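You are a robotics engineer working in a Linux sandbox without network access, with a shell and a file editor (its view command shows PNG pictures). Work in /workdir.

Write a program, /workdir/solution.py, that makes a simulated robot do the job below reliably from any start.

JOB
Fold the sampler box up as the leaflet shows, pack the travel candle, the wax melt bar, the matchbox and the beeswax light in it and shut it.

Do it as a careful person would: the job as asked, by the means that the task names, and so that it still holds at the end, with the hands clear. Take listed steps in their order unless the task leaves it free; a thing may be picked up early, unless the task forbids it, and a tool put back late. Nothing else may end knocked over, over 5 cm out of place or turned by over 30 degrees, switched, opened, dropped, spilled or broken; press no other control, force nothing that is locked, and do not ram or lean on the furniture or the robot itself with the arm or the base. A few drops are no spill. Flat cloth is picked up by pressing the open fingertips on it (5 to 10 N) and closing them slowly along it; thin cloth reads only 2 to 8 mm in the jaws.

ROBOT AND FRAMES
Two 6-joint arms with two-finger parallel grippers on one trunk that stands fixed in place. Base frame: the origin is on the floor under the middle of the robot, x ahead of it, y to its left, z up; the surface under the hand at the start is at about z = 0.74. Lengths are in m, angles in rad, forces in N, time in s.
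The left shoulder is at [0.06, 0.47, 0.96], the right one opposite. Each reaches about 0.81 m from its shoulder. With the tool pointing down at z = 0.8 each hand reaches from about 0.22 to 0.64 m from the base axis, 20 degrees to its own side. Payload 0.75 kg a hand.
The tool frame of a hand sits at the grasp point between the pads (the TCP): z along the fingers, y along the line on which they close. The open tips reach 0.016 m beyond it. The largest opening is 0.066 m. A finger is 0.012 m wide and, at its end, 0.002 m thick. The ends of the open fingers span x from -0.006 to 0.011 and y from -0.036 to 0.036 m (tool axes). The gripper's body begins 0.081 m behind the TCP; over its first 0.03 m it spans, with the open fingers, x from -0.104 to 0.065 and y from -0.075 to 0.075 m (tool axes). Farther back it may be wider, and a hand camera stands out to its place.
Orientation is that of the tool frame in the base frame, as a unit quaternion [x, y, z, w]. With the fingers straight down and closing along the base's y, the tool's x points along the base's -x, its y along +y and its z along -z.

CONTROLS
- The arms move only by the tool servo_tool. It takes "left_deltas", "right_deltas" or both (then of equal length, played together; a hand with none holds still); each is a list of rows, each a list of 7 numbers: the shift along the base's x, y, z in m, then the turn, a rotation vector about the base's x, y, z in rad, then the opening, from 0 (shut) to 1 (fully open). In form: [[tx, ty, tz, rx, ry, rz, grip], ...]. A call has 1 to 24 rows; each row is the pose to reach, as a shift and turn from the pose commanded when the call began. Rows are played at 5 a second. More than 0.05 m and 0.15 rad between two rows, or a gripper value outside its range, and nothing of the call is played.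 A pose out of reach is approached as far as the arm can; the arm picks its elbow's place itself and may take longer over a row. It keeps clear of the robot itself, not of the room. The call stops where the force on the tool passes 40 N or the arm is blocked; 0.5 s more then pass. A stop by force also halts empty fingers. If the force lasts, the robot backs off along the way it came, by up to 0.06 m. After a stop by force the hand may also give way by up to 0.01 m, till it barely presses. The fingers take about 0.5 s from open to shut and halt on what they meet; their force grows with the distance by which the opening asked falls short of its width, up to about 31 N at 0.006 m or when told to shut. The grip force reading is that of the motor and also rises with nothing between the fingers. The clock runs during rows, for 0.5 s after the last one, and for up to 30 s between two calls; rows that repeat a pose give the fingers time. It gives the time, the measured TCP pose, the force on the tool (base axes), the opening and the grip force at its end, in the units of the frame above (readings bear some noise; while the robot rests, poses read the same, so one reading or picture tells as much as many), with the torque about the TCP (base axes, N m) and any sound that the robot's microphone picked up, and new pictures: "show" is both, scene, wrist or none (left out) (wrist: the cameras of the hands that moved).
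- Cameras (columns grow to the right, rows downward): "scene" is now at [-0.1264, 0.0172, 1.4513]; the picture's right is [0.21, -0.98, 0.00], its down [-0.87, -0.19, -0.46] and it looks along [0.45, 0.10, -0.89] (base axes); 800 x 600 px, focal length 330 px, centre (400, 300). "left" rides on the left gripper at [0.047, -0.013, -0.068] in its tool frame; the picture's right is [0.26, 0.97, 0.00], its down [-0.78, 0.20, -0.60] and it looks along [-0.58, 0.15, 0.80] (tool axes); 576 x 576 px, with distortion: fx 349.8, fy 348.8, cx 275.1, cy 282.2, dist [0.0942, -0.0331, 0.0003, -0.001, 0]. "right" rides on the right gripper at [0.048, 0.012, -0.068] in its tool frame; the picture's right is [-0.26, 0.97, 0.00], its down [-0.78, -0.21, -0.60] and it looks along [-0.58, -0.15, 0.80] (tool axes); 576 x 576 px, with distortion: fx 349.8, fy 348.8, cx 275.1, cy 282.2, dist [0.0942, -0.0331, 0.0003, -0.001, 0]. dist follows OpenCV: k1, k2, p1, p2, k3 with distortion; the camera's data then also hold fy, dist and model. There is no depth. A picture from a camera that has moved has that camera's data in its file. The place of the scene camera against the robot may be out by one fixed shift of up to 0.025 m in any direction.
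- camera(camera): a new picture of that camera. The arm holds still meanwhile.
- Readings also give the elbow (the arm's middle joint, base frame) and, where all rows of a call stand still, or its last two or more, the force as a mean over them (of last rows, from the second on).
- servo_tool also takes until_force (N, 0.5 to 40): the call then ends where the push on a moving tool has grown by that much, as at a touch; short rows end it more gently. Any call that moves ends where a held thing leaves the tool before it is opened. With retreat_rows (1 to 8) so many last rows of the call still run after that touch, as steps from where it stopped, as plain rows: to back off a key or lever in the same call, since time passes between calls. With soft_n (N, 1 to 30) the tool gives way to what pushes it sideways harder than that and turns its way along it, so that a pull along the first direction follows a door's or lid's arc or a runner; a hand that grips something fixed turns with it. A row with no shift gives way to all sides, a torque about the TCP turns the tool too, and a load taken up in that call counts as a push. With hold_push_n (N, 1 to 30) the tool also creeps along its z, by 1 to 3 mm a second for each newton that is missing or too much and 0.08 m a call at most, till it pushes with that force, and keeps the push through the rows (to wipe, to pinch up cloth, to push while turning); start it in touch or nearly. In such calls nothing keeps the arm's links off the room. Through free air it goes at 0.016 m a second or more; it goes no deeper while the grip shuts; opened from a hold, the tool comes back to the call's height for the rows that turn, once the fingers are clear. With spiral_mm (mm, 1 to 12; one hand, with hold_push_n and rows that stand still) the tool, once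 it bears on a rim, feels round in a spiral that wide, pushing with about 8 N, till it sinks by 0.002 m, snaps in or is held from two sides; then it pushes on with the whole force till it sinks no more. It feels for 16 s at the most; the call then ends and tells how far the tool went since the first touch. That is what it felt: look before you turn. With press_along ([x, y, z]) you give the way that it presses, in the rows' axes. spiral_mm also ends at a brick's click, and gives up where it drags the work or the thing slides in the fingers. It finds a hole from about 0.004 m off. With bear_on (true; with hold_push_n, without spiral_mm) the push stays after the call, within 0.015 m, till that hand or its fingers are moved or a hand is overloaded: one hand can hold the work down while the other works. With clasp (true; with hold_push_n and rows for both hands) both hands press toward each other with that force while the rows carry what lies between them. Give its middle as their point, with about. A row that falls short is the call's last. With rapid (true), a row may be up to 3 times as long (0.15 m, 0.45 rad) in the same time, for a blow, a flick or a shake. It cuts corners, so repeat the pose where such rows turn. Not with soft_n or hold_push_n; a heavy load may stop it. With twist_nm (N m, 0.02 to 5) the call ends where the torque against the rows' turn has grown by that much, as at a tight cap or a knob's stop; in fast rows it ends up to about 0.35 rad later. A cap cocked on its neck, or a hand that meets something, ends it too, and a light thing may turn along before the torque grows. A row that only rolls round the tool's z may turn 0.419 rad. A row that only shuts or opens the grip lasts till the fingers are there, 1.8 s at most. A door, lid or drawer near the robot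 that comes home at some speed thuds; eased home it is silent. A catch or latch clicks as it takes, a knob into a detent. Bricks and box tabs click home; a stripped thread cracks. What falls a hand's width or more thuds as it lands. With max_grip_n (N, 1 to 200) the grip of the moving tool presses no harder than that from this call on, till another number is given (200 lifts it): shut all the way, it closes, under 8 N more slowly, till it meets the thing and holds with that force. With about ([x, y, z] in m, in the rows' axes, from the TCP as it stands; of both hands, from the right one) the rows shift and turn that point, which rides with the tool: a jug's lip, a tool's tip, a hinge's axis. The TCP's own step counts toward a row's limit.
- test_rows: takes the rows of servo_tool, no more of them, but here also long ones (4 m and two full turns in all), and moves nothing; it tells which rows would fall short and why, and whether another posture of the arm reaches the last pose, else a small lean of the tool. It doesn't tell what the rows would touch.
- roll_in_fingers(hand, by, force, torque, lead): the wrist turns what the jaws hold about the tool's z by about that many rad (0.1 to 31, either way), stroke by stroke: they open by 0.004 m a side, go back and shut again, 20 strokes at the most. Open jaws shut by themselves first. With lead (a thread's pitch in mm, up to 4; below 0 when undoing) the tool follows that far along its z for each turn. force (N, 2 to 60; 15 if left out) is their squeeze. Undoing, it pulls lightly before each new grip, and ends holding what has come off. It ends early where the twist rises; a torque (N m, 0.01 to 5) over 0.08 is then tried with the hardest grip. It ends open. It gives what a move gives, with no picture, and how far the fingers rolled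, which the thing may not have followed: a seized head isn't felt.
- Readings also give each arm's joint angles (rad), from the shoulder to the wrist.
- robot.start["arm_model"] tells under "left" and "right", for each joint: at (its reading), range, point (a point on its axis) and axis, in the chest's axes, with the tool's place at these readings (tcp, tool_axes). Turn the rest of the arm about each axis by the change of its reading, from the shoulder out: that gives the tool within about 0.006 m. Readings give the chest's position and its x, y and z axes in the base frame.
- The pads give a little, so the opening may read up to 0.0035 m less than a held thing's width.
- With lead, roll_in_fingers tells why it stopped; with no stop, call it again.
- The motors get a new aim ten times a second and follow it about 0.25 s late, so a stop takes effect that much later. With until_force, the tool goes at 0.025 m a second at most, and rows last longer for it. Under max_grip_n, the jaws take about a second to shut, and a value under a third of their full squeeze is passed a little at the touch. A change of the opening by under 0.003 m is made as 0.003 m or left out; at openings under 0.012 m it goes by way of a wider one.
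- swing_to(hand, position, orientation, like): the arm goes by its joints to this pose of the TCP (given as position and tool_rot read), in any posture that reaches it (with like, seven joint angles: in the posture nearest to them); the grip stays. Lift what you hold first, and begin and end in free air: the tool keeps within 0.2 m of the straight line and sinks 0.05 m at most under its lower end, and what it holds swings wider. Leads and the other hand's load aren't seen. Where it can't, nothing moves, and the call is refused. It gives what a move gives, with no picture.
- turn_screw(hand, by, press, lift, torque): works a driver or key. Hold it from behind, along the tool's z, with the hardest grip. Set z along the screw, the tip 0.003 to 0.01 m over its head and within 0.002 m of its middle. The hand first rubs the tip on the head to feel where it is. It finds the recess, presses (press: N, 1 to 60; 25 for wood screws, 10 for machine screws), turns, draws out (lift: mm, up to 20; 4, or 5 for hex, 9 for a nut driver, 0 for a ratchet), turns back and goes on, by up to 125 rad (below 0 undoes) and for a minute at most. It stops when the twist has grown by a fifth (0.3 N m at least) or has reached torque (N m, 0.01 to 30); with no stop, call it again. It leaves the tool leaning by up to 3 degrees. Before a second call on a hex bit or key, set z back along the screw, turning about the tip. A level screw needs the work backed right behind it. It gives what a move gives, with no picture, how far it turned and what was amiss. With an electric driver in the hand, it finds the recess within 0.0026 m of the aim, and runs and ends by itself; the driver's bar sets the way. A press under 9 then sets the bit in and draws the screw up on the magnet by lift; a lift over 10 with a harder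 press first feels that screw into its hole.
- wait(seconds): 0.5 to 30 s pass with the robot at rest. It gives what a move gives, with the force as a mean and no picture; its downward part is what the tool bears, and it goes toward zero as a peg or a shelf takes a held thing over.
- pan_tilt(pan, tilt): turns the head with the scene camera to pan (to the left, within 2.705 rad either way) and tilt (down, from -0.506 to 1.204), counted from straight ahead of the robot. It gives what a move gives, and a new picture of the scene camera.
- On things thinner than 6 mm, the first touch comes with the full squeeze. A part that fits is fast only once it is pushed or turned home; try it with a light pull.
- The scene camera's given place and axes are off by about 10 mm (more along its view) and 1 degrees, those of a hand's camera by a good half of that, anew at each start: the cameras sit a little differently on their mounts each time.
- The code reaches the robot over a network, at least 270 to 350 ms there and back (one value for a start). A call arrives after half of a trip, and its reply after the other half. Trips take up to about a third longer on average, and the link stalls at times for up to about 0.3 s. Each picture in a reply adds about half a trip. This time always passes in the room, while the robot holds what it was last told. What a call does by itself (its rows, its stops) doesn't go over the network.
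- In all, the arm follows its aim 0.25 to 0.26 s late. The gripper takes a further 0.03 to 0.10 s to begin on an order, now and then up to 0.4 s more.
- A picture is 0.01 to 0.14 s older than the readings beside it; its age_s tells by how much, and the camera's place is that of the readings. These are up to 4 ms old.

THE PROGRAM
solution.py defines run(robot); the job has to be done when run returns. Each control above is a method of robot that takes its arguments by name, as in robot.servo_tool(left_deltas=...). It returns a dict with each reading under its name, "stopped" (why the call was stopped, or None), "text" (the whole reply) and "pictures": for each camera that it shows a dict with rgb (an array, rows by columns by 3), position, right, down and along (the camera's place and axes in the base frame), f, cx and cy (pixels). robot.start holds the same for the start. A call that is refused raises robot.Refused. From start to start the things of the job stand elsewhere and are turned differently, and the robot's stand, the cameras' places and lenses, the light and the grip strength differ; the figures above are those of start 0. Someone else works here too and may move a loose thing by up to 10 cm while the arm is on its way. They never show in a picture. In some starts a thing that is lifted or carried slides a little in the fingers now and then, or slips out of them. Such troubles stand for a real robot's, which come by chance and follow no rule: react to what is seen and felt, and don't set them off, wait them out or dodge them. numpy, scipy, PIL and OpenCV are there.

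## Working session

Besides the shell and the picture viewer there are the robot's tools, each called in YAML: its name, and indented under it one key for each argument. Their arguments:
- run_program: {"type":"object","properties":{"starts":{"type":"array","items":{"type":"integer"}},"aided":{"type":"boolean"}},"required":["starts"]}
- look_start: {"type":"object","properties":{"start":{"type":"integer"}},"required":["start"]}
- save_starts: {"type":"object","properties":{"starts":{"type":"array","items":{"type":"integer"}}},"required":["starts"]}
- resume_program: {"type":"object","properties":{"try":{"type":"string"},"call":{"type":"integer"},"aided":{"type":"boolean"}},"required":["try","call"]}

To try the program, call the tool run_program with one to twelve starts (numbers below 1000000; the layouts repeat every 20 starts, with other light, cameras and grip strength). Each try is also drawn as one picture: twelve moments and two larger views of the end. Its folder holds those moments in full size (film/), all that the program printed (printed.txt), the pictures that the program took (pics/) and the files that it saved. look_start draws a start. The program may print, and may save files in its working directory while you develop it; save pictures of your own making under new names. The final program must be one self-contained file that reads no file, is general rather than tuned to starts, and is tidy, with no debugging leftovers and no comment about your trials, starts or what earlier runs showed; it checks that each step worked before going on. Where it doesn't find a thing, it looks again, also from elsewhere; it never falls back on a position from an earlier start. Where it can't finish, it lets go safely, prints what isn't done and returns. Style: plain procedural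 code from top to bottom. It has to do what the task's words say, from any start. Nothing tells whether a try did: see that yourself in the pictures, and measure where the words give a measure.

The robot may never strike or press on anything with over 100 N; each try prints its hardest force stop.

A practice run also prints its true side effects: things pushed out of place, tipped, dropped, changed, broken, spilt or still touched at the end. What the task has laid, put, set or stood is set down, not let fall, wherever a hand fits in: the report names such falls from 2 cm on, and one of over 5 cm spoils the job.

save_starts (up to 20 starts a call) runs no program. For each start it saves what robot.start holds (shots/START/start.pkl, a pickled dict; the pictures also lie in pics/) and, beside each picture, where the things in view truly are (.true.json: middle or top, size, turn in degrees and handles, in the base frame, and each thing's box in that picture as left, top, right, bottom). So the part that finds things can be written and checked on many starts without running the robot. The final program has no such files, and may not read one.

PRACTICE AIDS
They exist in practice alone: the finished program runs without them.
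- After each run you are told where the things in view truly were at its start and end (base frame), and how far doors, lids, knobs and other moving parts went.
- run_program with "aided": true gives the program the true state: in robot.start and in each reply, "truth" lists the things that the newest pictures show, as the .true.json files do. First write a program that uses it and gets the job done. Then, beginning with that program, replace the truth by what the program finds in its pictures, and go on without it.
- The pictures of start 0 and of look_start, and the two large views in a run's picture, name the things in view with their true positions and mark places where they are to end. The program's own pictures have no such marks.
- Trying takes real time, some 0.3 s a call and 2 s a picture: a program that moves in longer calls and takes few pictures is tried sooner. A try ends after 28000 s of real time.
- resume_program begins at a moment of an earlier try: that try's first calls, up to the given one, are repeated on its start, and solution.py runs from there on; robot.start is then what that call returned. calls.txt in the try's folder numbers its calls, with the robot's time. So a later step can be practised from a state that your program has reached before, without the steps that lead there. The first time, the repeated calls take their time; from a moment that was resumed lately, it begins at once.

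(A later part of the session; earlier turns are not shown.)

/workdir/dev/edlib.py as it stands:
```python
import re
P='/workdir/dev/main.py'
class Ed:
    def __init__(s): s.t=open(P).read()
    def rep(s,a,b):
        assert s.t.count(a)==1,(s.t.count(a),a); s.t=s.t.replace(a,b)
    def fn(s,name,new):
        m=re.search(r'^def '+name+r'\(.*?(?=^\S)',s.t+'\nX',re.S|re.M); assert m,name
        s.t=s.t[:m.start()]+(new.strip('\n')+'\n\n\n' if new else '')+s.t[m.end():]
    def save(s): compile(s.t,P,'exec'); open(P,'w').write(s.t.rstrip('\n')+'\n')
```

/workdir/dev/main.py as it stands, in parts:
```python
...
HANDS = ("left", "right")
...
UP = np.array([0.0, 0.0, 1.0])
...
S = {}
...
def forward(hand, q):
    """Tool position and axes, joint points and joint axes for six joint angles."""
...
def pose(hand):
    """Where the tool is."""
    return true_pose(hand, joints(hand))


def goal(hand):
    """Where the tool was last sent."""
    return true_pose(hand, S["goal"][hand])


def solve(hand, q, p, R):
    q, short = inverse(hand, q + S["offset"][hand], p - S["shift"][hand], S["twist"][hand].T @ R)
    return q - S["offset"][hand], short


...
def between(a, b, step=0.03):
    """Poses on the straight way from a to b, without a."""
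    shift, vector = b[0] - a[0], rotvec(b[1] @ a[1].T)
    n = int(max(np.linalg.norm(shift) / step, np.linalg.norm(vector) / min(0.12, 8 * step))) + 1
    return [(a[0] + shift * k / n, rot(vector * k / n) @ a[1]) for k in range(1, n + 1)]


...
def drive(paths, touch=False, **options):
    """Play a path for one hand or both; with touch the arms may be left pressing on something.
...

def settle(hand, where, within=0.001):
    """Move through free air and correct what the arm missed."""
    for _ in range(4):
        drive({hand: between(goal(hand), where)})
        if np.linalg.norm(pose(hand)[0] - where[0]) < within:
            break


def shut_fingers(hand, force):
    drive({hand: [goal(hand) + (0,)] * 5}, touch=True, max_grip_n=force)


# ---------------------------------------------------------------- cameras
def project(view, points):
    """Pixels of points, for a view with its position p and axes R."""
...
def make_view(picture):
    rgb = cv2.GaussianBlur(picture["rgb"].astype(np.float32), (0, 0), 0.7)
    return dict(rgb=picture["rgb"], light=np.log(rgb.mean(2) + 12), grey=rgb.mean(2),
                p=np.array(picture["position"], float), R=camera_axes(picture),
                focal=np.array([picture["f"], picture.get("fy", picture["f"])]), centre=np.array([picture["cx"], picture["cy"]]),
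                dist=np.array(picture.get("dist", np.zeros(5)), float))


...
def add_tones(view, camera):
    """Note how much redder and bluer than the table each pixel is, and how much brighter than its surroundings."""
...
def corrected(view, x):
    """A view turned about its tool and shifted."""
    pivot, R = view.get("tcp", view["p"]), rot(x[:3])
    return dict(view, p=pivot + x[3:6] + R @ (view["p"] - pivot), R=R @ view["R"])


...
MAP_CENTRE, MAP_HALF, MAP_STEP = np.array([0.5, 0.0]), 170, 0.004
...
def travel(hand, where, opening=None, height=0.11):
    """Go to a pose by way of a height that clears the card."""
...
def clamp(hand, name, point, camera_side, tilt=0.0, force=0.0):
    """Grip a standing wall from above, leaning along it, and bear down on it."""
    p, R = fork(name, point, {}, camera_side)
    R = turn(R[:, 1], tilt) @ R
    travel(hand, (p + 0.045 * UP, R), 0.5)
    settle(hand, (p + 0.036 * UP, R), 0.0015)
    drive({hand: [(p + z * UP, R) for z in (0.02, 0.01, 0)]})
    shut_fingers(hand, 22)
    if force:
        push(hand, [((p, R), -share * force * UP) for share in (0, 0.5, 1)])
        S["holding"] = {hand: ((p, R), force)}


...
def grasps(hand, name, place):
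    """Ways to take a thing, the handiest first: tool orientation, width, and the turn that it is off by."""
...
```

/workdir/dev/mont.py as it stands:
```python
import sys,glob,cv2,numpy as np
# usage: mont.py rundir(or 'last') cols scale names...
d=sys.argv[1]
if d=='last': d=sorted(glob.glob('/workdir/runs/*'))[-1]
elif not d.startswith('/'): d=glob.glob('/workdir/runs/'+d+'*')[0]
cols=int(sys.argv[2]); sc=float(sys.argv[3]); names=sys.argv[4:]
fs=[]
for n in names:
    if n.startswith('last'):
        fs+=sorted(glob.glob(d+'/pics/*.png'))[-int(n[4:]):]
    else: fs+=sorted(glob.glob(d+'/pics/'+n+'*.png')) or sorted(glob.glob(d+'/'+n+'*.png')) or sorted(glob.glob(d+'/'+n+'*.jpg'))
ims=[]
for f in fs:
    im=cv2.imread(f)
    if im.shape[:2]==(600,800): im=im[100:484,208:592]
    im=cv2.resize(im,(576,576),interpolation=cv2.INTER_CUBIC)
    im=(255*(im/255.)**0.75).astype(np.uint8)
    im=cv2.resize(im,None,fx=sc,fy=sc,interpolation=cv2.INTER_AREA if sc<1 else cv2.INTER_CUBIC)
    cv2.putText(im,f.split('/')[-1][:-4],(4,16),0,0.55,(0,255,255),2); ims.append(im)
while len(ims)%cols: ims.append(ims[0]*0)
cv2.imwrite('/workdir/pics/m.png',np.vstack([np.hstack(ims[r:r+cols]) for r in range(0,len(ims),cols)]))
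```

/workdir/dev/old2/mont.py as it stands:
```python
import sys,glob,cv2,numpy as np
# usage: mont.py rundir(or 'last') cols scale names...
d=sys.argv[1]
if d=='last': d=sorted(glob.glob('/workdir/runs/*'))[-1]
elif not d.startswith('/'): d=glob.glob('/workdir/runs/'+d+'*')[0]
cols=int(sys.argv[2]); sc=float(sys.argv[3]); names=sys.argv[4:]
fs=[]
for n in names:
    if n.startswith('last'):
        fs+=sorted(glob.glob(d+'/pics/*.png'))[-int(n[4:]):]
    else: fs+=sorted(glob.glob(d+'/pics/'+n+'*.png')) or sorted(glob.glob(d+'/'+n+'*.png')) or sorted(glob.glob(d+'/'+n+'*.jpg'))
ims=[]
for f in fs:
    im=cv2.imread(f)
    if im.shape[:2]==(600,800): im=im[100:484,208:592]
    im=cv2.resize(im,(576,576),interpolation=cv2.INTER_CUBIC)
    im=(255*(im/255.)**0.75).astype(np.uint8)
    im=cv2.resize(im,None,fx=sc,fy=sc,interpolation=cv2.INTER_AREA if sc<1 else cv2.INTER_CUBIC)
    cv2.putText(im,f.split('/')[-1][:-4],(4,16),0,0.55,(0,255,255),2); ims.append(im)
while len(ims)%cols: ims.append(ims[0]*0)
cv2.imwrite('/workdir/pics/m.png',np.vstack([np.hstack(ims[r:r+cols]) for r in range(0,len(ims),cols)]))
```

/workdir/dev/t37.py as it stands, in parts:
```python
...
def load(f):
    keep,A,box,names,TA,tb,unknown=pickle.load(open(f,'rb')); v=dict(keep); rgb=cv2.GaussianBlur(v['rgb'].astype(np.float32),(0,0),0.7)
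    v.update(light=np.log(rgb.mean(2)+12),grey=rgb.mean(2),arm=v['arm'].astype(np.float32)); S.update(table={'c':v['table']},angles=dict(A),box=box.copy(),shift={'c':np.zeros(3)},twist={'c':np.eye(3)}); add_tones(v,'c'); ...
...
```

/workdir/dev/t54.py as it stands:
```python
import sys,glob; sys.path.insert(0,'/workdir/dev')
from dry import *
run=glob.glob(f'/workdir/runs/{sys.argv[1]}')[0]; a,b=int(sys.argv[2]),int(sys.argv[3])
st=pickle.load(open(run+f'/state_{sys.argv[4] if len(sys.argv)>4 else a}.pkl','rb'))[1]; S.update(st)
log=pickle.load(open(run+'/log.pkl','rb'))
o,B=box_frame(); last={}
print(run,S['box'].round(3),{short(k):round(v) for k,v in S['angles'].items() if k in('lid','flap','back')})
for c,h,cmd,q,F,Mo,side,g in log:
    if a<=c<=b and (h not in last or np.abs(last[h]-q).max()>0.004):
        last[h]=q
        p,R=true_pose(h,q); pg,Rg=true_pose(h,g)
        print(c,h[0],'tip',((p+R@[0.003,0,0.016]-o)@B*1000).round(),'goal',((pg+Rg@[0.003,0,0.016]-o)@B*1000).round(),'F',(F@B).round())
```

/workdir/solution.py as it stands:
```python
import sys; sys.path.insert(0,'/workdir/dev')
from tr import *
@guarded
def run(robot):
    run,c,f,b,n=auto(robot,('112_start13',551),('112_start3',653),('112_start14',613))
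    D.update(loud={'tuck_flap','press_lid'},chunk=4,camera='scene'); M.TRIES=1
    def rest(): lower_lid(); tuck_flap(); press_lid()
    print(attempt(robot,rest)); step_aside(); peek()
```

resume_program:
  try: "112_start13"
  call: 551
  aided: true

```text
start 13: the program ran to its end; ended at 1277 s after 13 calls; force stops 1, the hardest at 46 N; side effects: none; picture: runs/113_start13/film.png
truly, at the start (base frame, m): sampler box middle [0.41, 0.082, 0.741], turned -174.0 degrees; travel candle middle [0.6, -0.377, 0.75], turned 5.0 degrees; sampler box inside top [0.411, 0.08, 0.743], turned -174.0 degrees; wax melt bar middle [0.374, -0.331, 0.749], turned 126.0 degrees; matchbox middle [0.548, -0.293, 0.748], turned -149.0 degrees; beeswax light middle [0.403, 0.361, 0.749], turned -131.0 degrees; sampler box right side middle [0.3, 0.071, 0.741], turned to -0.0 degrees (shut 90.0, open 0.0); sampler box right front ear middle [0.289, 0.178, 0.741], turned to -0.0 degrees (shut 90.0, open 0.0); sampler box right back ear middle [0.31, -0.034, 0.741], turned to 0.0 degrees (shut 90.0, open 0.0); sampler box front wall middle [0.4, 0.188, 0.741], turned to -0.0 degrees (shut 90.0, open 0.0); sampler box back wall middle [0.421, -0.024, 0.741], turned to -0.0 degrees (shut 90.0, open 0.0); sampler box wall top middle [0.397, 0.216, 0.741], turned to -0.0 degrees (shut 90.0, open 0.0); sampler box inner wall middle [0.395, 0.243, 0.741], turned to 0.0 degrees (shut 90.0, open 0.0); sampler box left side middle [0.521, 0.093, 0.741], turned to 0.0 degrees (shut 90.0, open 0.0); sampler box lid flap middle [0.44, -0.22, 0.741], turned to 0.0 degrees (shut 90.0, open 0.0); sampler box left front ear middle [0.51, 0.2, 0.741], turned to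 -0.0 degrees (shut 90.0, open 0.0)
truly, at the end (base frame, m): sampler box middle [0.405, -0.012, 0.741], turned 178.0 degrees; travel candle middle [0.356, -0.035, 0.753], turned -11.0 degrees; sampler box inside top [0.405, -0.014, 0.743], turned 178.0 degrees; wax melt bar middle [0.433, -0.046, 0.752], turned 179.0 degrees; matchbox middle [0.363, 0.023, 0.751], turned 177.0 degrees; beeswax light middle [0.44, 0.017, 0.752], turned -90.0 degrees; sampler box lid flap middle [0.394, -0.277, 0.844], turned to 61.4 degrees (shut 90.0, open 0.0); sampler box right lid wing middle [0.316, -0.2, 0.807], turned to 93.4 degrees (shut 90.0, open 0.0); sampler box lid middle [0.397, -0.209, 0.789], turned to 13.3 degrees (shut 90.0, open 0.0); sampler box left lid wing middle [0.478, -0.207, 0.807], turned to 91.5 degrees (shut 90.0, open 0.0); fan vane middle [0.462, 0.655, 0.764], turned 0.0 degrees; fan vane middle [0.462, 0.71, 0.764], turned 0.0 degrees; sampler box back wall middle [0.4, -0.118, 0.747], turned to 14.0 degrees (shut 90.0, open 0.0); sampler box right back ear middle [0.342, -0.093, 0.766], turned to 80.3 degrees (shut 90.0, open 0.0); fan vane middle [0.462, 0.765, 0.764], turned 0.0 degrees; fan vane middle [0.627, 0.655, 0.764], turned 0.0 degrees
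truly, parts that move: sampler box right side turns from 90 (shut) to 0 (open) degrees: -0 at the start, -0 to 145 on the way, 89.2 at the end; sampler box right front ear turns from 90 (shut) to 0 (open) degrees: -0 at the start, -24.1 to 144.7 on the way, 89.6 at the end; sampler box right back ear turns from 90 (shut) to 0 (open) degrees: 0 at the start, -24.1 to 139.3 on the way, 80.3 at the end; sampler box front wall turns from 90 (shut) to 0 (open) degrees: -0 at the start, -1 to 90.4 on the way, 89.5 at the end; sampler box back wall turns from 90 (shut) to 0 (open) degrees: -0 at the start, -1.4 to 43.9 on the way, 14 at the end; sampler box wall top turns from 90 (shut) to 0 (open) degrees: -0 at the start, -0.3 to 97 on the way, 83 at the end; sampler box inner wall turns from 90 (shut) to 0 (open) degrees: 0 at the start, -0.1 to 110.5 on the way, 96.1 at the end; sampler box left side turns from 90 (shut) to 0 (open) degrees: 0 at the start, 0 to 147.7 on the way, 89 at the end
rest: the move was stopped: stopped in row 4 (left hand): the force on the tool passed its limit at 46 N (the readings are from after the stop); the commanded pose is now the measured one
False
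```

```bash
cd /workdir/runs; d=$(ls -d 113*); cat $d/trace.txt | cut -c1-170
```

```text
#551 resumed 112_start13 551
#551 == rest t=1248 real=1546
#554 look l 0.94 r=(0 0 -0) d=(-12 -2 -4)  T:front=90 top=83 inner=96 lid=14 flap=61 side+=89 fear+=90 bear+=80 wing+=93 fear-=90 box=(386 -2 0 179) 
#562 STOP stopped in row 4 (left hand): the force on the tool passed its limit a
#562 rest: the move was stopped: stopped in row 4 (left hand): the force on the tool passed its limit at 46 N (the readings are from after the stop); the commanded pose i
#564  T:back=14 wing-=92 box=(405 -12 0 178)
#564 saved z
```

```bash
cd /workdir/dev; python t54.py 113_start13 551 564 551; echo; python t54.py 112_start13 551 566 551; cat ../runs/113_start13/calls.txt | tail -15; sed -n '552,566p' ../runs/112_start13/calls.txt
```

```text
/workdir/runs/113_start13 [ 3.880e-01 -1.000e-03 -3.152e+00] {'flap': 61, 'back': 17, 'lid': 13}
552 l tip [  51. -108.  122.] goal [  50. -107.  123.] F [ 4. -4.  0.]
552 r tip [116. 223. 176.] goal [114. 223. 176.] F [-2. -5.  0.]
553 l tip [ 61. -80. 122.] goal [ 60. -80. 122.] F [ 3. -5.  1.]
555 l tip [ 76. -37.  78.] goal [ 75. -34.  82.] F [ 0. -2.  1.]
556 l tip [ 72. -32.  76.] goal [ 75. -34.  73.] F [ 1. -4.  2.]
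557 l tip [ 77. -37.  69.] goal [ 75. -34.  73.] F [1. 0. 1.]
558 l tip [ 73. -32.  78.] goal [ 75. -34.  73.] F [-0.  1. -4.]
559 l tip [ 77. -35.  69.] goal [ 75. -34.  73.] F [-0.  1.  2.]
560 l tip [ 67. -29.  55.] goal [ 75. -34.  37.] F [  7. -10.  19.]
561 l tip [ 68. -26.  54.] goal [ 67. -29.  55.] F [ 4. -3. 14.]
561 r tip [116. 224. 176.] goal [114. 223. 176.] F [-1. -3. -2.]
562 l tip [ 69. -26.  55.] goal [ 81. -44.  20.] F [ 2. -2.  4.]
563 l tip [  67. -438.  253.] goal [  66. -440.  258.] F [-1.  0. -4.]
563 r tip [ 58. 439. 255.] goal [ 57. 440. 254.] F [ 5.  0. -3.]

/workdir/runs/112_start13 [ 3.880e-01 -1.000e-03 -3.152e+00] {'flap': 61, 'back': 17, 'lid': 13}
552 l tip [  50. -108.  122.] goal [  50. -107.  123.] F [ 3. -4.  2.]
552 r tip [116. 224. 175.] goal [114. 223. 176.] F [-2. -3.  0.]
553 l tip [ 61. -80. 122.] goal [ 60. -80. 122.] F [ 3. -4.  1.]
555 l tip [ 75. -37.  80.] goal [ 75. -34.  82.] F [-2.  1.  2.]
555 r tip [116. 224. 175.] goal [114. 223. 176.] F [-2. -2. -1.]
556 l tip [ 73. -33.  74.] goal [ 75. -34.  73.] F [ 2. -4.  2.]
557 l tip [ 77. -37.  69.] goal [ 75. -34.  73.] F [-1.  1.  1.]
558 l tip [ 73. -32.  78.] goal [ 75. -34.  73.] F [ 0.  0. -5.]
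559 l tip [ 76. -36.  69.] goal [ 75. -34.  73.] F [-0. -0.  1.]
560 l tip [ 74. -33.  37.] goal [ 75. -34.  37.] F [ 3. -3.  3.]
561 l tip [ 73. -33.  37.] goal [ 74. -33.  37.] F [ 3. -4.  3.]
562 l tip [ 75. -34.  37.] goal [ 81. -44.  20.] F [-4.  9. 15.]
563 r tip [ -8. 298.  95.] goal [-12. 298.  94.] F [-2.  0.  2.]
564 r tip [-11. 297.  68.] goal [-12. 298.  66.] F [6. 0. 3.]
565 r tip [-12. 249.  65.] goal [-12. 248.  66.] F [5. 1. 2.]
566 l tip [ 76. -36.  37.] goal [ 82. -43.  20.] F [-3.  3. 17.]
566 r tip [-11.  13. 146.] goal [-10.  13. 146.] F [5. 6. 1.]
550 1247.2 s servo_tool
551 1247.7 s camera
552 1253.6 s servo_tool
553 1255.3 s servo_tool
554 1255.8 s camera
555 1259.2 s servo_tool
556 1260.5 s servo_tool
557 1262.0 s servo_tool
558 1263.3 s servo_tool
559 1264.5 s servo_tool
560 1266.2 s servo_tool
561 1269.3 s servo_tool
562 1271.2 s servo_tool
563 1275.9 s servo_tool
564 1276.3 s camera
552 1256.9 s servo_tool
553 1258.6 s servo_tool
554 1258.9 s camera
555 1262.2 s servo_tool
556 1263.5 s servo_tool
557 1264.9 s servo_tool
558 1266.2 s servo_tool
559 1267.5 s servo_tool
560 1269.5 s servo_tool
561 1272.6 s servo_tool
562 1274.5 s servo_tool
563 1280.2 s servo_tool
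564 1281.3 s servo_tool
565 1282.7 s servo_tool
566 1288.4 s servo_tool
```

```bash
cd /workdir/dev; ls ../runs/113_start13/film ../runs/113_start13/pics; python - <<'EOF'
import sys; sys.path.insert(0,'/workdir/dev')
from dry import *
np.set_printoptions(precision=4,suppress=True,linewidth=170)
for run in ('113_start13','112_start13'):
    log=pickle.load(open(f'/workdir/runs/{run}/log.pkl','rb'))
    for c,h,cmd,q,F,Mo,side,g in log:
        if 555<=c<=561 and h=='left': print(c,'cmd-q',cmd-q,'q-goal',q-g,side,F.round())
    print()
EOF
```

```text
../runs/113_start13/film:
00_0s.png
01_44s.png
02_99s.png
03_140s.png
04_203s.png
05_323s.png
06_449s.png
07_690s.png
08_806s.png
09_950s.png
10_1171s.png
11_1277s.png

../runs/113_start13/pics:
611_right.json
611_right.png
614_left.json
614_left.png
624_scene.json
624_scene.png
555 cmd-q [ 0.006  -0.0065  0.0049  0.0139 -0.0073 -0.0082] q-goal [-0.003   0.0033  0.0041 -0.0107  0.0018  0.0049] [ 1.  1.  1.  1. -1. -1.] [0. 2. 1.]
556 cmd-q [ 0.0046 -0.0019  0.0039  0.0268 -0.0087 -0.0293] q-goal [-0.0016 -0.0013 -0.0129 -0.0236  0.0032  0.026 ] [ 1.  1. -1.  1. -1. -1.] [-1.  4.  2.]
557 cmd-q [ 0.0022 -0.0045 -0.0048 -0.0237 -0.0001  0.0217] q-goal [ 0.0008  0.0012  0.0138  0.0269 -0.0054 -0.025 ] [ 1.  1.  1.  1. -1. -1.] [-1. -0.  1.]
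558 cmd-q [ 0.0036 -0.0358  0.0002  0.0097  0.0007 -0.0081] q-goal [-0.0006 -0.0054 -0.0092 -0.0129  0.0048  0.0114] [ 1. -1. -1. -1.  1.  1.] [ 0. -1. -4.]
559 cmd-q [ 0.0017 -0.0095  0.0056 -0.0051 -0.0051  0.0034] q-goal [ 0.0013  0.0062  0.0034  0.0083 -0.0004 -0.0067] [ 1.  1.  1.  1. -1. -1.] [ 0. -1.  2.]
560 cmd-q [ 0.0026  0.0287 -0.0018  0.0014 -0.009  -0.0173] q-goal [-0.0056 -0.0323 -0.0072  0.0018  0.0035  0.014 ] [-1.  1. -1.  1. -1. -1.] [-7. 10. 19.]
561 cmd-q [-0.0056 -0.0106 -0.0023 -0.0053 -0.0092  0.0149] q-goal [ 0.0026  0.007  -0.0067  0.0085  0.0037 -0.0182] [-1.  1. -1.  1. -1. -1.] [-4.  3. 14.]

555 cmd-q [ 0.0061 -0.0032  0.0062  0.0179 -0.0058 -0.0134] q-goal [-0.0031 -0.      0.0028 -0.0147  0.0003  0.0101] [ 1.  1.  1.  1. -1. -1.] [ 2. -1.  2.]
556 cmd-q [ 0.0044 -0.0041 -0.0052 -0.0113 -0.0044  0.0176] q-goal [-0.0014  0.0008 -0.0038  0.0145 -0.0011 -0.0209] [ 1.  1. -1.  1. -1. -1.] [-2.  4.  2.]
557 cmd-q [ 0.0012 -0.0059  0.0028  0.0041 -0.0013 -0.0127] q-goal [ 0.0018  0.0027  0.0062 -0.0073 -0.0042  0.016 ] [ 1.  1.  1. -1. -1.  1.] [ 1. -1.  1.]
558 cmd-q [ 0.     -0.0363  0.0004  0.0092 -0.0034 -0.0098] q-goal [-0.003  -0.0049 -0.0094 -0.006   0.0089  0.0065] [-1. -1. -1.  1.  1. -1.] [-0. -0. -5.]
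559 cmd-q [ 0.0049 -0.0086  0.0023 -0.0184 -0.0078  0.0271] q-goal [-0.0019  0.0053  0.0067  0.0216  0.0023 -0.0304] [ 1.  1.  1.  1. -1. -1.] [0. 0. 1.]
560 cmd-q [ 0.0007 -0.0025 -0.0072 -0.0017  0.003  -0.0002] q-goal [ 0.0023 -0.0011 -0.0018  0.0049 -0.0085 -0.0031] [ 1.  1. -1.  1. -1. -1.] [-3.  3.  3.]
561 cmd-q [ 0.0023 -0.0049 -0.0056  0.0076 -0.0051 -0.0087] q-goal [ 0.0007  0.0013 -0.0034 -0.0044 -0.0004  0.0054] [ 1.  1. -1.  1. -1. -1.] [-2.  4.  3.]
```

```bash
cd /workdir/dev; cat > t56.py <<'EOF'
import sys,glob; sys.path.insert(0,'/workdir/dev')
from dry import *
np.set_printoptions(precision=1,suppress=True,linewidth=190)
for run in sorted(glob.glob('/workdir/runs/112_*')):
    S.update(pickle.load(open(run+'/state_z.pkl','rb'))[1]); log=pickle.load(open(run+'/log.pkl','rb'))
    for h in HANDS:
        L=[e for e in log if e[1]==h]; small=[];big=[];fin=[]; runlen=0
        for a,b,c in zip(L,L[1:],L[2:]):
            if np.abs(b[2]-a[2]).max()<1e-5: continue
            pa,pb,pc=[forward(h,e[7])[0] for e in (a,b,c)]
            err=np.linalg.norm(forward(h,b[3])[0]-pb)
            if np.linalg.norm(pa-pb)<3e-4 and err<0.012:
                over=np.where(b[6]!=a[6],b[6]*(b[3]-b[7]),np.nan); small.append(over)
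                if np.linalg.norm(pc-pb)>3e-4: fin.append(err)
            elif np.linalg.norm(pa-pb)>0.04 and err<0.012: big.append(b[6]*(b[3]-b[7]))
        print(run[-7:],h[0],len(small),'rev over',np.nanmedian(small,0)*1000,'big',np.median(big,0)*1000,'final',len(fin),np.percentile(fin,[50,80,95])*1000)
EOF
python t56.py
```

```text
start10 l 38 rev over [ 0.5  2.1  3.1  0.3  1.5 -0. ] big [-0.6 -0.1  1.6  0.1  0.4 -2.5] final 20 [0.9 2.  3. ]
start10 r 39 rev over [0.9 0.8 4.9 4.6 2.4 4.5] big [-0.8 -1.5  0.6  1.3  0.2  1. ] final 18 [2.  2.7 4.1]
start11 l 43 rev over [2.7 2.9 5.9 4.8 3.9 1.8] big [ 0.5 -0.6  0.9  0.7  0.1 -2.3] final 20 [1.7 2.2 2.7]
start11 r 50 rev over [ 0.3 -0.4  3.8  1.4  2.  -0. ] big [-0.2 -1.7  1.4  0.8  0.5  1.4] final 24 [1.9 2.9 4.7]
start13 l 45 rev over [ 1.   0.7  4.8  1.3  3.7 -0.5] big [-0.5 -0.2  2.   0.   1.3 -2.2] final 17 [1.7 3.2 3.9]
start13 r 32 rev over [ 0.7 -0.4  1.6  0.1  4.   4.1] big [ 0.  -1.3 -0.2  0.1  1.  -0.5] final 14 [1.7 2.2 3.2]
start14 l 37 rev over [1.1 3.  3.  2.  4.5 1.7] big [ 0.2 -0.5 -1.4 -0.5  0.1 -0.7] final 14 [1.7 2.8 3.6]
start14 r 47 rev over [2.2 2.  5.7 1.1 2.5 0.9] big [ 0.   0.2  3.2  0.7  0.4 -0.4] final 22 [1.2 2.1 3.7]
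start15 l 53 rev over [ 0.7 -1.4  4.4  2.7  5.   1.9] big [ 0.  -2.5  1.5  2.1  0.3 -1.3] final 20 [2.1 3.8 7.9]
start15 r 35 rev over [ 1.6 -1.5  2.3  2.2  3.5  2.6] big [-0.1 -2.1  1.2 -0.3  1.   0.5] final 19 [1.2 1.8 2.8]
_start2 l 49 rev over [0.5 2.7 1.9 0.9 2.4 2.5] big [-0.7  0.1  1.   1.1  1.  -0.1] final 26 [1.4 2.7 5. ]
_start2 r 58 rev over [1.4 1.6 4.8 2.9 4.3 2.7] big [ 0.2 -0.3 -0.   1.4 -0.4 -0.1] final 30 [1.6 2.7 3.7]
_start3 l 52 rev over [ 1.1 -3.5  5.3  2.4  5.5 -0.1] big [-0.1 -2.9  1.9  1.4  1.6 -0.2] final 22 [1.7 2.3 3.4]
_start3 r 50 rev over [ 2.2 -2.3  5.   2.9  5.4  0.7] big [ 0.4 -1.9  1.3  0.9  1.4 -0. ] final 23 [1.4 3.4 4.4]
_start5 l 29 rev over [ 1.1 -0.6  4.5  3.3  6.8  2.9] big [-1.  -2.6  0.9  0.8  0.1 -1.5] final 13 [1.5 2.4 3. ]
_start5 r 37 rev over [2.5 1.7 4.3 2.8 1.7 3.9] big [ 0.7  0.2 -0.4  1.  -0.3  0.1] final 18 [1.  2.  2.9]
_start6 l 48 rev over [ 0.8 -1.8  5.8  2.2  1.7  1.9] big [-0.  -2.5  1.7 -0.1 -0.2 -2.7] final 20 [1.5 2.7 4.3]
_start6 r 54 rev over [2.  1.7 5.2 1.8 1.8 2.1] big [ 0.4 -0.5  0.4  0.3 -0.6 -0.4] final 22 [1.7 2.1 3.2]
_start8 l 36 rev over [ 1.9  1.6  1.4 -0.2  3.2  0.3] big [-0.4 -0.3  0.6  1.7  0.6 -0.5] final 18 [1.4 1.8 5. ]
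_start8 r 46 rev over [ 2.1 -2.2  3.3  2.   4.2  1.9] big [ 0.4 -2.5 -1.5  0.9  1.9  0.3] final 23 [1.3 2.2 4.1]
```

```bash
cd /workdir/dev; python - <<'EOF'
from edlib import *
e=Ed()
e.rep("    travel(hand, (p + 0.045 * UP, R), 0.5)\n","    travel(hand, (p + 0.045 * UP, R), 0.85)\n")
e.fn('settle','''
def settle(hand, where, within=0.001):
    """Move through free air and correct what the arm missed, allowing for joints that overshoot when they turn back."""
    drive({hand: between(goal(hand), where)})
    for _ in range(3):
        if np.linalg.norm(pose(hand)[0] - where[0]) < within:
            break
        error = solve(hand, S["goal"][hand], *where[:2])[0] - S["goal"][hand]
        back = (error * S["side"][hand] < 0) & (np.abs(error) > 0.0012)
        S["command"][hand] = S["command"][hand] - S["side"][hand] * back * OVERSHOOT
        drive({hand: between(goal(hand), where)})
''')
e.rep("S = {}\n","OVERSHOOT = np.array([0.0015, 0.0005, 0.0045, 0.0025, 0.0035, 0.002])\nS = {}\n")
e.save()
EOF

```

```text
(no output)
```

resume_program:
  try: "112_start13"
  call: 551
  aided: true

```text
start 13: the program ran to its end; ended at 1358 s after 52 calls; force stops 0; side effects: none; picture: runs/114_start13/film.png
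truly, at the start (base frame, m): sampler box middle [0.41, 0.082, 0.741], turned -174.0 degrees; travel candle middle [0.6, -0.377, 0.75], turned 5.0 degrees; sampler box inside top [0.411, 0.08, 0.743], turned -174.0 degrees; wax melt bar middle [0.374, -0.331, 0.749], turned 126.0 degrees; matchbox middle [0.548, -0.293, 0.748], turned -149.0 degrees; beeswax light middle [0.403, 0.361, 0.749], turned -131.0 degrees; sampler box right side middle [0.3, 0.071, 0.741], turned to -0.0 degrees (shut 90.0, open 0.0); sampler box right front ear middle [0.289, 0.178, 0.741], turned to -0.0 degrees (shut 90.0, open 0.0); sampler box right back ear middle [0.31, -0.034, 0.741], turned to 0.0 degrees (shut 90.0, open 0.0); sampler box front wall middle [0.4, 0.188, 0.741], turned to -0.0 degrees (shut 90.0, open 0.0); sampler box back wall middle [0.421, -0.024, 0.741], turned to -0.0 degrees (shut 90.0, open 0.0); sampler box wall top middle [0.397, 0.216, 0.741], turned to -0.0 degrees (shut 90.0, open 0.0); sampler box inner wall middle [0.395, 0.243, 0.741], turned to 0.0 degrees (shut 90.0, open 0.0); sampler box left side middle [0.521, 0.093, 0.741], turned to 0.0 degrees (shut 90.0, open 0.0); sampler box lid flap middle [0.44, -0.22, 0.741], turned to 0.0 degrees (shut 90.0, open 0.0); sampler box left front ear middle [0.51, 0.2, 0.741], turned to -0.0 degrees (shut 90.0, open 0.0)
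truly, at the end (base frame, m): sampler box middle [0.398, 0.007, 0.741], turned 180.0 degrees; fan vane middle [0.462, 0.655, 0.764], turned 0.0 degrees; fan vane middle [0.462, 0.71, 0.764], turned 0.0 degrees; sampler box wall top middle [0.399, 0.085, 0.791], turned to 83.0 degrees (shut 90.0, open 0.0); fan vane middle [0.462, 0.765, 0.764], turned 0.0 degrees; sampler box right front ear middle [0.341, 0.086, 0.766], turned to 89.6 degrees (shut 90.0, open 0.0); sampler box front wall middle [0.399, 0.089, 0.766], turned to 89.5 degrees (shut 90.0, open 0.0); fan vane middle [0.627, 0.655, 0.764], turned 0.0 degrees; sampler box inner wall middle [0.399, 0.081, 0.767], turned to 96.1 degrees (shut 90.0, open 0.0); sampler box lid flap middle [0.399, 0.078, 0.766], turned to 88.7 degrees (shut 90.0, open 0.0); sampler box back wall middle [0.398, -0.075, 0.766], turned to 90.0 degrees (shut 90.0, open 0.0)
truly, parts that move: sampler box right side turns from 90 (shut) to 0 (open) degrees: -0 at the start, -0 to 89.3 on the way, 89.3 at the end; sampler box right front ear turns from 90 (shut) to 0 (open) degrees: -0 at the start, -0 to 89.9 on the way, 89.6 at the end; sampler box right back ear turns from 90 (shut) to 0 (open) degrees: 0 at the start, 0 to 90 on the way, 89.6 at the end; sampler box front wall turns from 90 (shut) to 0 (open) degrees: -0 at the start, -0 to 89.5 on the way, 89.5 at the end; sampler box back wall turns from 90 (shut) to 0 (open) degrees: -0 at the start, -0 to 90.5 on the way, 90 at the end; sampler box wall top turns from 90 (shut) to 0 (open) degrees: -0 at the start, -0 to 83 on the way, 83 at the end; sampler box inner wall turns from 90 (shut) to 0 (open) degrees: 0 at the start, 0 to 96.1 on the way, 96.1 at the end; sampler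 box left side turns from 90 (shut) to 0 (open) degrees: 0 at the start, 0 to 89 on the way, 88.9 at the end
True
```

```bash
cd /workdir/runs; d=$(ls -d 114*); cat $d/trace.txt | cut -c1-170; cd ../dev; python t54.py 114_start13 554 562 551
```

```text
#551 resumed 112_start13 551
#551 == rest t=1248 real=1
#554 look l 0.94 r=(0 0 0) d=(-12 -2 -3)  T:front=90 top=83 inner=96 lid=14 flap=61 side+=89 fear+=90 bear+=80 wing+=93 side-=89 box=(386 -2 0 179) 
#570 look l 0.90 r=(-1 -1 -1) d=(-0 -2 4) lid=67/66 flap=61/61 T:back=90 bear-=90 wing-=92 box=(398 4 0 180) 
#576 tuck_flap l tip=(26 -65 99) miss=(-1 -1 0) F=(-6 6 -1) w=33 T:lid=68
#581 tuck_flap r tip=(4 85 42) miss=(-1 1 -1) F=(6 6 2) w=53 T:bear+=90
#582 look l 0.97 r=(-0 0 0) d=(1 -1 -1)   
#584 tuck_flap l tip=(26 -61 94) miss=(-2 -4 -1) F=(-0 -1 3) w=33 T:flap=80
#586 tuck_flap l tip=(25 -53 86) miss=(-3 -3 0) F=(4 -9 3) w=33 T:lid=71 flap=103
#588 tuck_flap l tip=(26 -55 70) miss=(-2 -3 -1) F=(-0 -3 5) w=34 T:lid=78 flap=105
#590 tuck_flap l tip=(25 -58 60) miss=(-2 -2 2) F=(3 -5 2) w=33 T:lid=84 flap=95
#592 tuck_flap l tip=(25 -59 58) miss=(-2 -1 2) F=(3 -6 3) w=33 
#594 press_lid l tip=(26 -60 54) miss=(-3 0 4) F=(3 -6 3) w=33 T:lid=90 flap=90
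#596 press_lid l tip=(26 -60 52) miss=(-4 1 7) F=(3 -7 6) w=33 T: box=(398 7 0 180)
#601 look l 0.95 r=(0 -1 -0) d=(-2 -2 -2) lid=93/92  
#603  
#603 saved z
/workdir/runs/114_start13 [ 3.880e-01 -1.000e-03 -3.152e+00] {'flap': 61, 'back': 17, 'lid': 13}
555 l tip [ 76. -38.  80.] goal [ 75. -34.  81.] F [-1. -1.  2.]
555 r tip [116. 224. 176.] goal [114. 223. 176.] F [-3. -3. -1.]
556 l tip [ 73. -32.  73.] goal [ 75. -34.  72.] F [ 2. -4.  2.]
557 l tip [ 75. -35.  72.] goal [ 75. -34.  72.] F [-2.  5. -4.]
558 l tip [ 72. -32.  38.] goal [ 75. -34.  36.] F [ 2. -2.  3.]
559 l tip [ 71. -32.  37.] goal [ 72. -32.  38.] F [ 3. -3.  3.]
560 l tip [ 74. -35.  37.] goal [ 81. -44.  19.] F [-5.  8. 14.]
560 r tip [116. 224. 176.] goal [114. 223. 176.] F [-1. -2. -0.]
561 l tip [ 75. -36.  36.] goal [ 81. -44.  19.] F [-4.  5. 17.]
561 r tip [-45. 297.  96.] goal [-48. 298.  94.] F [-1.  0.  2.]
562 r tip [-46. 297.  69.] goal [-48. 298.  66.] F [5. 2. 3.]
```

```bash
cd /workdir/dev; sed -n '/^def roll(/,/^def fork/p' main_v4.py | head -60; for s in 2 3 5 6 10 13; do echo == $s; sed -n '/== lock_front/,/== fold_wings/p' ../runs/112_start$s/trace.txt | grep -v find_box | cut -c1-150 | grep -v "^#[0-9]* F " | tail -9; done
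```

```text
def roll(hand):
    """Hold the front wall up with one finger and bring the inner wall down against the ears with the other."""
    start = S["angles"]["front"]

    def behind(front, gap=0.0):
        return pad(spot("front", np.array([0, 0.012 - WALL_TOP, -gap]), {"front": front}), slant(0, 50, S["near"] * X), 1, -Y)

    def astride(lean_by, y, z):
        angle = np.radians(lean_by)
        width = (y + 0.083) / np.cos(angle) if lean_by >= 0 else (y + 0.083) * np.cos(angle) + (z - 0.051) * np.sin(angle)
        return pad(np.array([0, y, z]), slant(0, lean_by, S["near"] * X), max(0, width / OPENING), Y)

    def go(keys, force, **options):
        push(hand, [(astride(lean_by, y / 1000, z / 1000), force) for lean_by, y, z in keys], **options)

    travel(hand, behind(start, 0.015)[:2], 1)
    settle(hand, behind(start, 0.008)[:2], 0.002)
    push(hand, [(behind(front), 3 * k * Y) for k, front in zip(np.linspace(0, 1, 7), np.linspace(start, 88, 7))])
    go([(43, -46, 74), (36, -45, 65), (28, -44, 59), (20, -43, 53)], 2.5 * Y - UP)
    go([(12, -43, 47), (5, -44, 41)], 1.5 * Y - 2 * UP)
    go([(0, -46, 36), (-3, -49, 31)], 0.5 * Y - 3 * UP)
    let_go(mm(0, 60, 90))
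    go([(-4, -51, 26), (-5, -54, 21), (-6, -57, 17), (-6, -60, 13)], -3 * UP)
    go([(-6, -64, 11), (-6, -68, 9)], -1.5 * UP)
    go([(-6, -72, 8), (-5, -80, 8), (-5, -83, 8), (-5, -83, 8)], 0 * UP)
    go([(-2, -83, 7), (2, -83, 6), (2, -83, 6)], -6 * UP)
    go([(2, -83, 6)] * 5, -8 * UP, max_grip_n=5)
    p, R = pose(hand)
    push(hand, [((p, R, opening), 0 * UP) for opening in (0.2, 0.25, 0.3, 0.3)], max_grip_n=200)
    withdraw(hand, 0.07 * UP)


def seat(hand):
    """Press the rolled wall down so that its tabs are fully home."""
    R = slant(0, 0, -Y)
    travel(hand, at(mm(0, -76, 70), R), 0)
    settle(hand, at(mm(0, -76, 58), R))
    push(hand, [(at(mm(0, -76, 52), R), -force * UP) for force in (0, 4, 8, 12, 12, 12)])
    withdraw(hand, 0.04 * UP)


def fork(name, point, angles, camera_side, back=0.0):
== 2
#340 look l 0.95 r=(0 -0 -0) d=(-0 -1 -1) front=51/51 top=48/56 inner=18/9  
#348 STOP stopped in row 5 (left hand): the held thing left the tool; the comman
#362 STOP stopped in row 3 (left hand): the held thing left the tool; the comman
#388 look l 0.90 r=(0 0 1) d=(-0 -10 -1) front=50/52 top=69/58 inner=39/49 T: box=(400 -17 0 -180) 
#388 lock front: the front wall has sprung open
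#402 look l 0.92 r=(0 0 1) d=(0 -1 1) front=51/52 top=63/58 inner=43/49  
#412 STOP stopped in row 3 (left hand): the held thing left the tool; the comman
#417 heard: click, click
#441 == fold_wings t=1012 real=1340
== 3
#304 look l 0.94 r=(0 -0 -0) d=(0 0 2) front=27/28 top=2/7 inner=10/3  
#311 look l 0.95 r=(1 -0 -0) d=(0 -1 -1) front=49/48 top=43/48 inner=27/23  
#320 STOP stopped in row 5 (left hand): the held thing left the tool; the comman
#361 look l 0.90 FAILED r=(-0 0 0) d=(4 -5 -0) front=90/90 top=87/70 inner=90/109[7] T:side+=88 fear+=90 fear-=90 box=(403 -11 1 -179) 
#361 look l 0.96 r=(-0 0 0) d=(1 -2 0) front=90/90 top=87/70 inner=90/109[14]  
#375 look l 0.94 r=(-0 -0 0) d=(-1 -6 -0) front=90/90 top=90/70 inner=88/108 T: box=(403 -5 1 -180) 
#389 look l 0.96 r=(-0 -0 0) d=(1 -5 -1) front=90/90 top=92/74 inner=85/105 T: box=(402 1 0 -180) 
#395 heard: click, click
#396 == fold_wings t=888 real=1183
== 5
#267 == lock_front t=583 real=818
#280 look l 0.92 r=(1 0 0) d=(-0 0 1) front=0/0 top=0/-0 inner=0  
#289 look l 0.91 r=(0 0 -0) d=(1 1 2) front=0/0 top=3/6 inner=3/0  
#298 look l 0.90 r=(0 -0 -0) d=(-0 0 1) front=27/28 top=11/9 inner=1/2  
#306 look l 0.92 r=(0 0 -0) d=(0 -0 0) front=51/50 top=42/56 inner=23/10 T: box=(406 -26 0 180) 
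#332 heard: click, click
#343 == fold_wings t=753 real=1078
== 6
#292 look l 0.95 r=(0 0 -0) d=(1 1 3) front=0/-0 top=2/3 inner=0/-2  
#299 look l 0.91 r=(0 -0 -0) d=(0 0 1) front=28/27 top=3/8 inner=7/1  
#306 look l 0.96 r=(0 -0 -0) d=(-1 -0 -1) front=51/51 top=50/56 inner=17/10  
#337 STOP stopped in row 3 (left hand): the held thing left the tool; the comman
#353 look l 0.87 r=(-0 0 0) d=(0 -13 -1) front=49/52 top=73/58 inner=33/48 T: box=(408 -15 0 -179) 
#353 lock front: the front wall has sprung open
#381 look l 0.94 r=(0 -0 0) d=(-2 -1 0) front=49/52 top=68/57 inner=38/48 T: box=(415 -28 0 180) 
#396 heard: click, click
#409 == fold_wings t=920 real=1281
== 10
#388 look l 0.90 FAILED r=(-0 -0 1) d=(1 -4 -3) front=95/90 top=87/71 inner=93/107[3]  
#390 look l 0.83 FAILED r=(-0 0 -0) d=(1 -8 -1) front=95/90 top=86/71 inner=93/107[2]  
#390 look l 0.86 FAILED r=(-0 0 -0) d=(1 -5 -1) front=95/90 top=85/71 inner=93/107[2]  12s
#390 lock front: the box is not seen
#396 look l 0.93 FAILED r=(-0 0 -0) d=(1 -5 -1) front=94/90 top=86/71 inner=93/107[1] T:side-=88 
#396 look l 0.90 FAILED r=(-0 0 -0) d=(1 -3 -1) front=94/90 top=86/71 inner=93/107[1]  
#398 look l 0.66 r=(-0 0 0) d=(1 -1 1) front=87/90 top=13/71 inner=3/107  
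#404 heard: click, click
#405 == fold_wings t=958 real=1318
== 13
#268 == lock_front t=601 real=796
#281 look l 0.90 r=(1 1 0) d=(2 3 -1) front=0/0 top=0/-0 inner=0/0  
#291 look l 0.93 r=(0 0 -0) d=(1 1 2) front=7/8 top=6/6 inner=3/1 T: box=(406 -27 0 180) 
#301 look l 0.96 r=(0 -0 0) d=(-1 0 -0) front=29/29 top=3/8 inner=9/2  
#308 look l 0.93 r=(1 0 0) d=(0 -2 -0) front=48/48 top=47/46 inner=25/26  
#316 STOP stopped in row 5 (left hand): the held thing left the tool; the comman
#321 heard: click, click
#334 == fold_wings t=755 real=1018
```

```bash
cd /workdir/dev; python t54.py 112_start3 362 366 361 | grep " l "; python t54.py 112_start3 376 380 375 | grep " l "; python t54.py 112_start3 390 396 389 | grep " l "; python t54.py 112_start10 399 405 398| grep " l ";  for s in 14 15; do echo == $s; sed -n '/== lock_front/,/== fold_wings/p' ../runs/112_start$s/trace.txt | grep -v find_box | cut -c1-150 | tail -7; done
```

```text
362 l tip [  1. -76.  73.] goal [  0. -76.  70.] F [-1.  1.  2.]
363 l tip [  0. -77.  57.] goal [  0. -76.  60.] F [-1.  0.  2.]
364 l tip [  0. -75.  60.] goal [  0. -76.  60.] F [-8.  9. -2.]
365 l tip [  0. -76.  62.] goal [  0. -76.  60.] F [ 7. -7.  0.]
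366 l tip [ -2. -76.  60.] goal [  0. -76.  60.] F [ 6. -8.  1.]
376 l tip [  1. -76.  73.] goal [  0. -76.  70.] F [-1.  2.  3.]
377 l tip [  1. -77.  59.] goal [  0. -76.  60.] F [1. 0. 2.]
378 l tip [ -2. -74.  60.] goal [  0. -76.  60.] F [ 4. -5.  2.]
379 l tip [  3. -77.  59.] goal [  0. -76.  60.] F [-7.  7. -3.]
380 l tip [ -2. -75.  62.] goal [  0. -76.  60.] F [-0.  1. -4.]
390 l tip [  2. -75.  72.] goal [  0. -76.  70.] F [-1.  2.  3.]
391 l tip [ -1. -75.  60.] goal [  0. -76.  60.] F [ 5. -6.  2.]
392 l tip [  0. -77.  57.] goal [  0. -76.  60.] F [-5.  6. -3.]
393 l tip [  1. -76.  62.] goal [  0. -76.  60.] F [ 0.  0. -4.]
394 l tip [ -0. -77.  59.] goal [  0. -76.  60.] F [-8.  7. -2.]
395 l tip [  0. -75.  53.] goal [  7. -84.  33.] F [-5.  4. 17.]
396 l tip [  2. -74.  84.] goal [  0. -75.  83.] F [-0. -0. -4.]
399 l tip [  0. -76.  69.] goal [  0. -76.  70.] F [-2.  1.  2.]
400 l tip [ -1. -76.  61.] goal [  0. -76.  60.] F [-2.  2.  3.]
401 l tip [  1. -78.  58.] goal [  0. -76.  60.] F [ 1. -2.  1.]
402 l tip [ -2. -74.  63.] goal [ -0. -76.  60.] F [-0. -0. -2.]
403 l tip [ -0. -77.  60.] goal [  0. -76.  60.] F [-7.  8. -2.]
404 l tip [  0. -76.  55.] goal [  9. -83.  32.] F [-6.  3. 23.]
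405 l tip [  2. -76.  85.] goal [  0. -76.  85.] F [ 0. -1. -4.]
== 14
#286 look r 0.94 r=(-0 -0 0) d=(0 -1 2) front=28/28 top=10/9 inner=4/4  
#293 look r 0.94 r=(-1 -0 0) d=(-0 1 -1) front=50/51 top=53/56 inner=15/10  
#302 STOP stopped in row 5 (right hand): the held thing left the tool; the comma
#326 F l 31 (5 -10 28) bear:1160
#343 look r 0.90 r=(0 0 0) d=(2 6 1) front=93/90 top=82/75 inner=91/104[10] T:fear+=90 side-=88 fear-=90 box=(405 11 1 -1) 
#349 heard: click, click
#350 == fold_wings t=775 real=1084
== 15
#348 STOP stopped in row 2 (left hand): the held thing left the tool; the comman
#353 look l 0.94 FAILED r=(-0 0 1) d=(3 -8 -0) front=92/90 top=88/70 inner=92/107[2] T:side+=88 fear-=90 box=(403 -17 0 180) 
#353 look l 0.95 FAILED r=(-0 0 0) d=(2 -3 -0) front=92/90 top=88/70 inner=92/107[2]  
#355 look l 0.96 r=(-0 0 2) d=(4 -8 0) front=90/90 top=86/70 inner=90/107[12]  
#369 look l 0.95 r=(-0 -0 0) d=(-1 -5 0) front=91/90 top=86/75 inner=85/104[9] T: box=(403 -12 1 180) 
#375 heard: click, click
#376 == fold_wings t=829 real=1150
```

```bash
cd /workdir/dev; cat > t57.py <<'EOF'
import sys,glob; sys.path.insert(0,'/workdir/dev')
from dry import *
np.set_printoptions(precision=2,suppress=True,linewidth=190)
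S.update(pickle.load(open('/workdir/runs/112_start5/state_484.pkl','rb'))[1]); S['room']=S['room'].astype(np.float32)
p=S['items']['matchbox']
for R,w,sk in grasps('right','matchbox',p)[:6]: print(R[:,2],R[:,0],w,sk)
print(S['arm']['right']['point'][:2])
im=np.clip(S['room']/0.05,0,1)*255; im=np.dstack([im]*3).astype(np.uint8); im[...,2]=np.where(S['busy']<0.005,128,im[...,2])
for n,q in S['items'].items(): cv2.circle(im,tuple((np.round((q[:2]-MAP_CENTRE)/MAP_STEP)+MAP_HALF).astype(int)[::-1].tolist()),6,(0,200,0),1)
cv2.imwrite('/workdir/pics/m.png',cv2.resize(im[::-1,::-1][60:250],None,fx=2.5,fy=2.5))
EOF
python t57.py; cat ../runs/111_start12/solution.py; head -3 ../runs/111_start12/trace.txt
```

```text
[ 0.  0. -1.] [0.97 0.26 0.  ] 0.036 0
[ 0.2   0.05 -0.98] [-0.95 -0.25 -0.21] 0.036 0
[ 0.  0. -1.] [-1.   -0.05  0.  ] 0.036 -12
[ 0.2   0.05 -0.98] [0.95 0.25 0.21] 0.036 0
[-0.2  -0.05 -0.98] [ 0.95  0.25 -0.21] 0.036 0
[ 0.  0. -1.] [0.89 0.45 0.  ] 0.036 12
[[ 0.06 -0.47  0.91]
 [ 0.06 -0.47  0.96]]
import sys; sys.path.insert(0,'/workdir/dev')
from tr import *
import tr
old=tr.tstr
def tstr():
    A=true_angles(); b=truth().get('sampler box')
    return ' '.join(f'{short(k)}={A[k]:.1f}' for k in ('front','top','inner',('side',1),('side',-1)) if k in A)+(f" box={fm(np.r_[np.array(b['centre'])*1000-[0,0,741],b['yaw']],0)}" if b else '')
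tr.tstr=tstr
@guarded
def run(robot):
    f,b,n=resume(robot,'110_start12','ease'); D.update(force=34,camera='scene',quiet=False,loud={'ease_tabs','bear'}); M.TRIES=1
    M.ease_tabs(f,b)
    p, R = pose(f)
    push(f, [((p, R, opening), 0 * UP) for opening in (0.2, 0.3, 0.5, 0.75, 1, 1)], max_grip_n=200)
    withdraw(f, 0.08 * UP); peek(); print(true_angles())
#318 look l 0.94 r=(-0 0 0) d=(1 -0 -1)  front=90.5 top=60.7 inner=118.8 side+=88.0 side-=88.0 box=(410 13 1 0)  !top=66/61
#325 bear l tip=(-69 -76 53) miss=(0 0 2) F=(-1 2 5) w=0 front=90.5 top=60.8 inner=118.7 side+=88.0 side-=88.0 box=(410 12 1 0)
#327 ease_tabs r tip=(16 -73 16) miss=(-1 1 1) F=(-3 -3 -4) w=20 front=89.1 top=58.3 inner=104.8 side+=87.5 side-=87.5 box=(409 14 1 1)
```

View /workdir/pics/m.png

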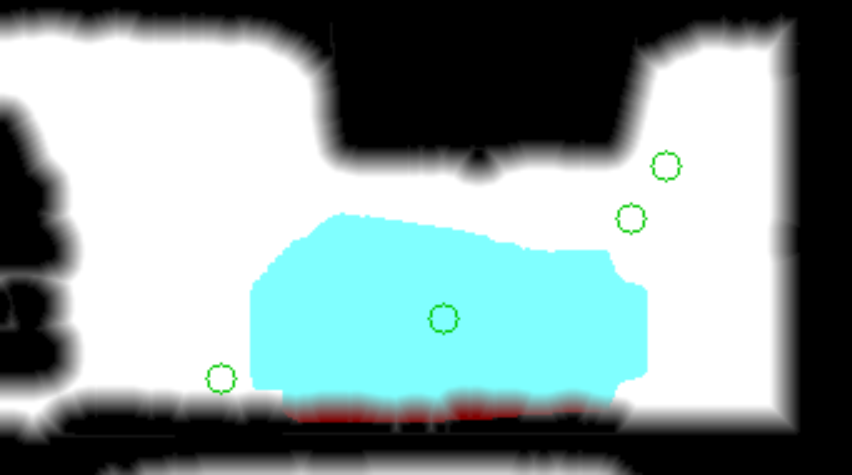

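```bash
cd /workdir/dev; python mont.py 112_start15 4 0.5 636_r 649_r 662_r 707_r; python - <<'EOF'
import sys,glob,json; sys.path.insert(0,'/workdir/dev')
from dry import *
S.update(pickle.load(open('/workdir/runs/112_start15/state_556.pkl','rb'))[1])
d='/workdir/runs/112_start15/pics/'
j=json.load(open(d+'614_scene.json')); print(j.keys())
j['rgb']=cv2.imread(d+'614_scene.png')[:,:,::-1]
v=corrected(make_view(j),S['scene']); v['arm']=np.zeros(v['grey'].shape,np.float32); add_tones(v,'scene')
u=project(v,np.array([0.355,-0.397,0.761])).round().astype(int); print(u)
np.set_printoptions(linewidth=200)
for k in('red','blue','bright'): print(k); print((v[k][u[1]-14:u[1]+18:4,u[0]-18:u[0]+19:3]*100).astype(int))
EOF
```

```text
dict_keys(['position', 'right', 'down', 'along', 'f', 'cx', 'cy', 'age_s'])
[554 289]
red
[[ 0  0 -1  0  0  0  0  0  0  0  0  0  0]
 [ 0  0  0  0  0 -1  0  0  0  0  0  0  0]
 [ 0  0  0  1  4  5  5  3  1  0  0  0  0]
 [-1 -1  0  5  5  5  5  5  6  3  0  0  0]
 [ 0  0  0  2  4  5  6  7  6  5  0  0 -1]
 [ 0  0  0 -1  0  4  5  5  6  2  0  0  0]
 [ 0  0  0  0 -2 -1  0  0 -2  0  0  0  0]
 [ 0 -1  0  0  0  0  0 -1  0 -1  0  0  0]]
blue
[[ 0  0 -1  0  0  0  0  0 -1  0  0  0  0]
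 [ 0  0  0  0  0 -1  0  0  0  0  0  0  0]
 [ 0  1  1 -1 -3 -4 -4 -3 -1  0  0  0  0]
 [ 0  0  0 -2 -4 -4 -5 -5 -5 -2  0  0  0]
 [ 0  0  0 -1 -4 -4 -5 -5 -7 -3  0  0  0]
 [ 0  0 -1 -1 -1 -3 -4 -5 -5 -1  0  1  0]
 [ 0  1  0  0  0  0  0  0 -1  0  0  0  0]
 [ 0  0  0  0  0  1  1  0  1  0  0  0  1]]
bright
[[  6   3   2   1   2   2   0   1   3   3   6   6   5]
 [  4   1   0  -1   0   1   4   5   5   3   4   4   5]
 [  4   0  -2   9   6   0  -8 -10   1   3   4   5   6]
 [  0  -4  -6  54   6  -2  -9 -13 -19 -12   3   4   7]
 [  0  -3   0   6   4  -5 -12 -17 -22 -24   2   4   6]
 [  1  -4 -19 -39 -29  -1 -12 -15 -22 -28  -7   0   3]
 [  3  -2  -7 -19 -49 -53 -60 -66 -52 -24 -14  -5   1]
 [  5   1  -1  -3 -10 -15 -34 -34 -28 -20  -9  -1   1]]
```

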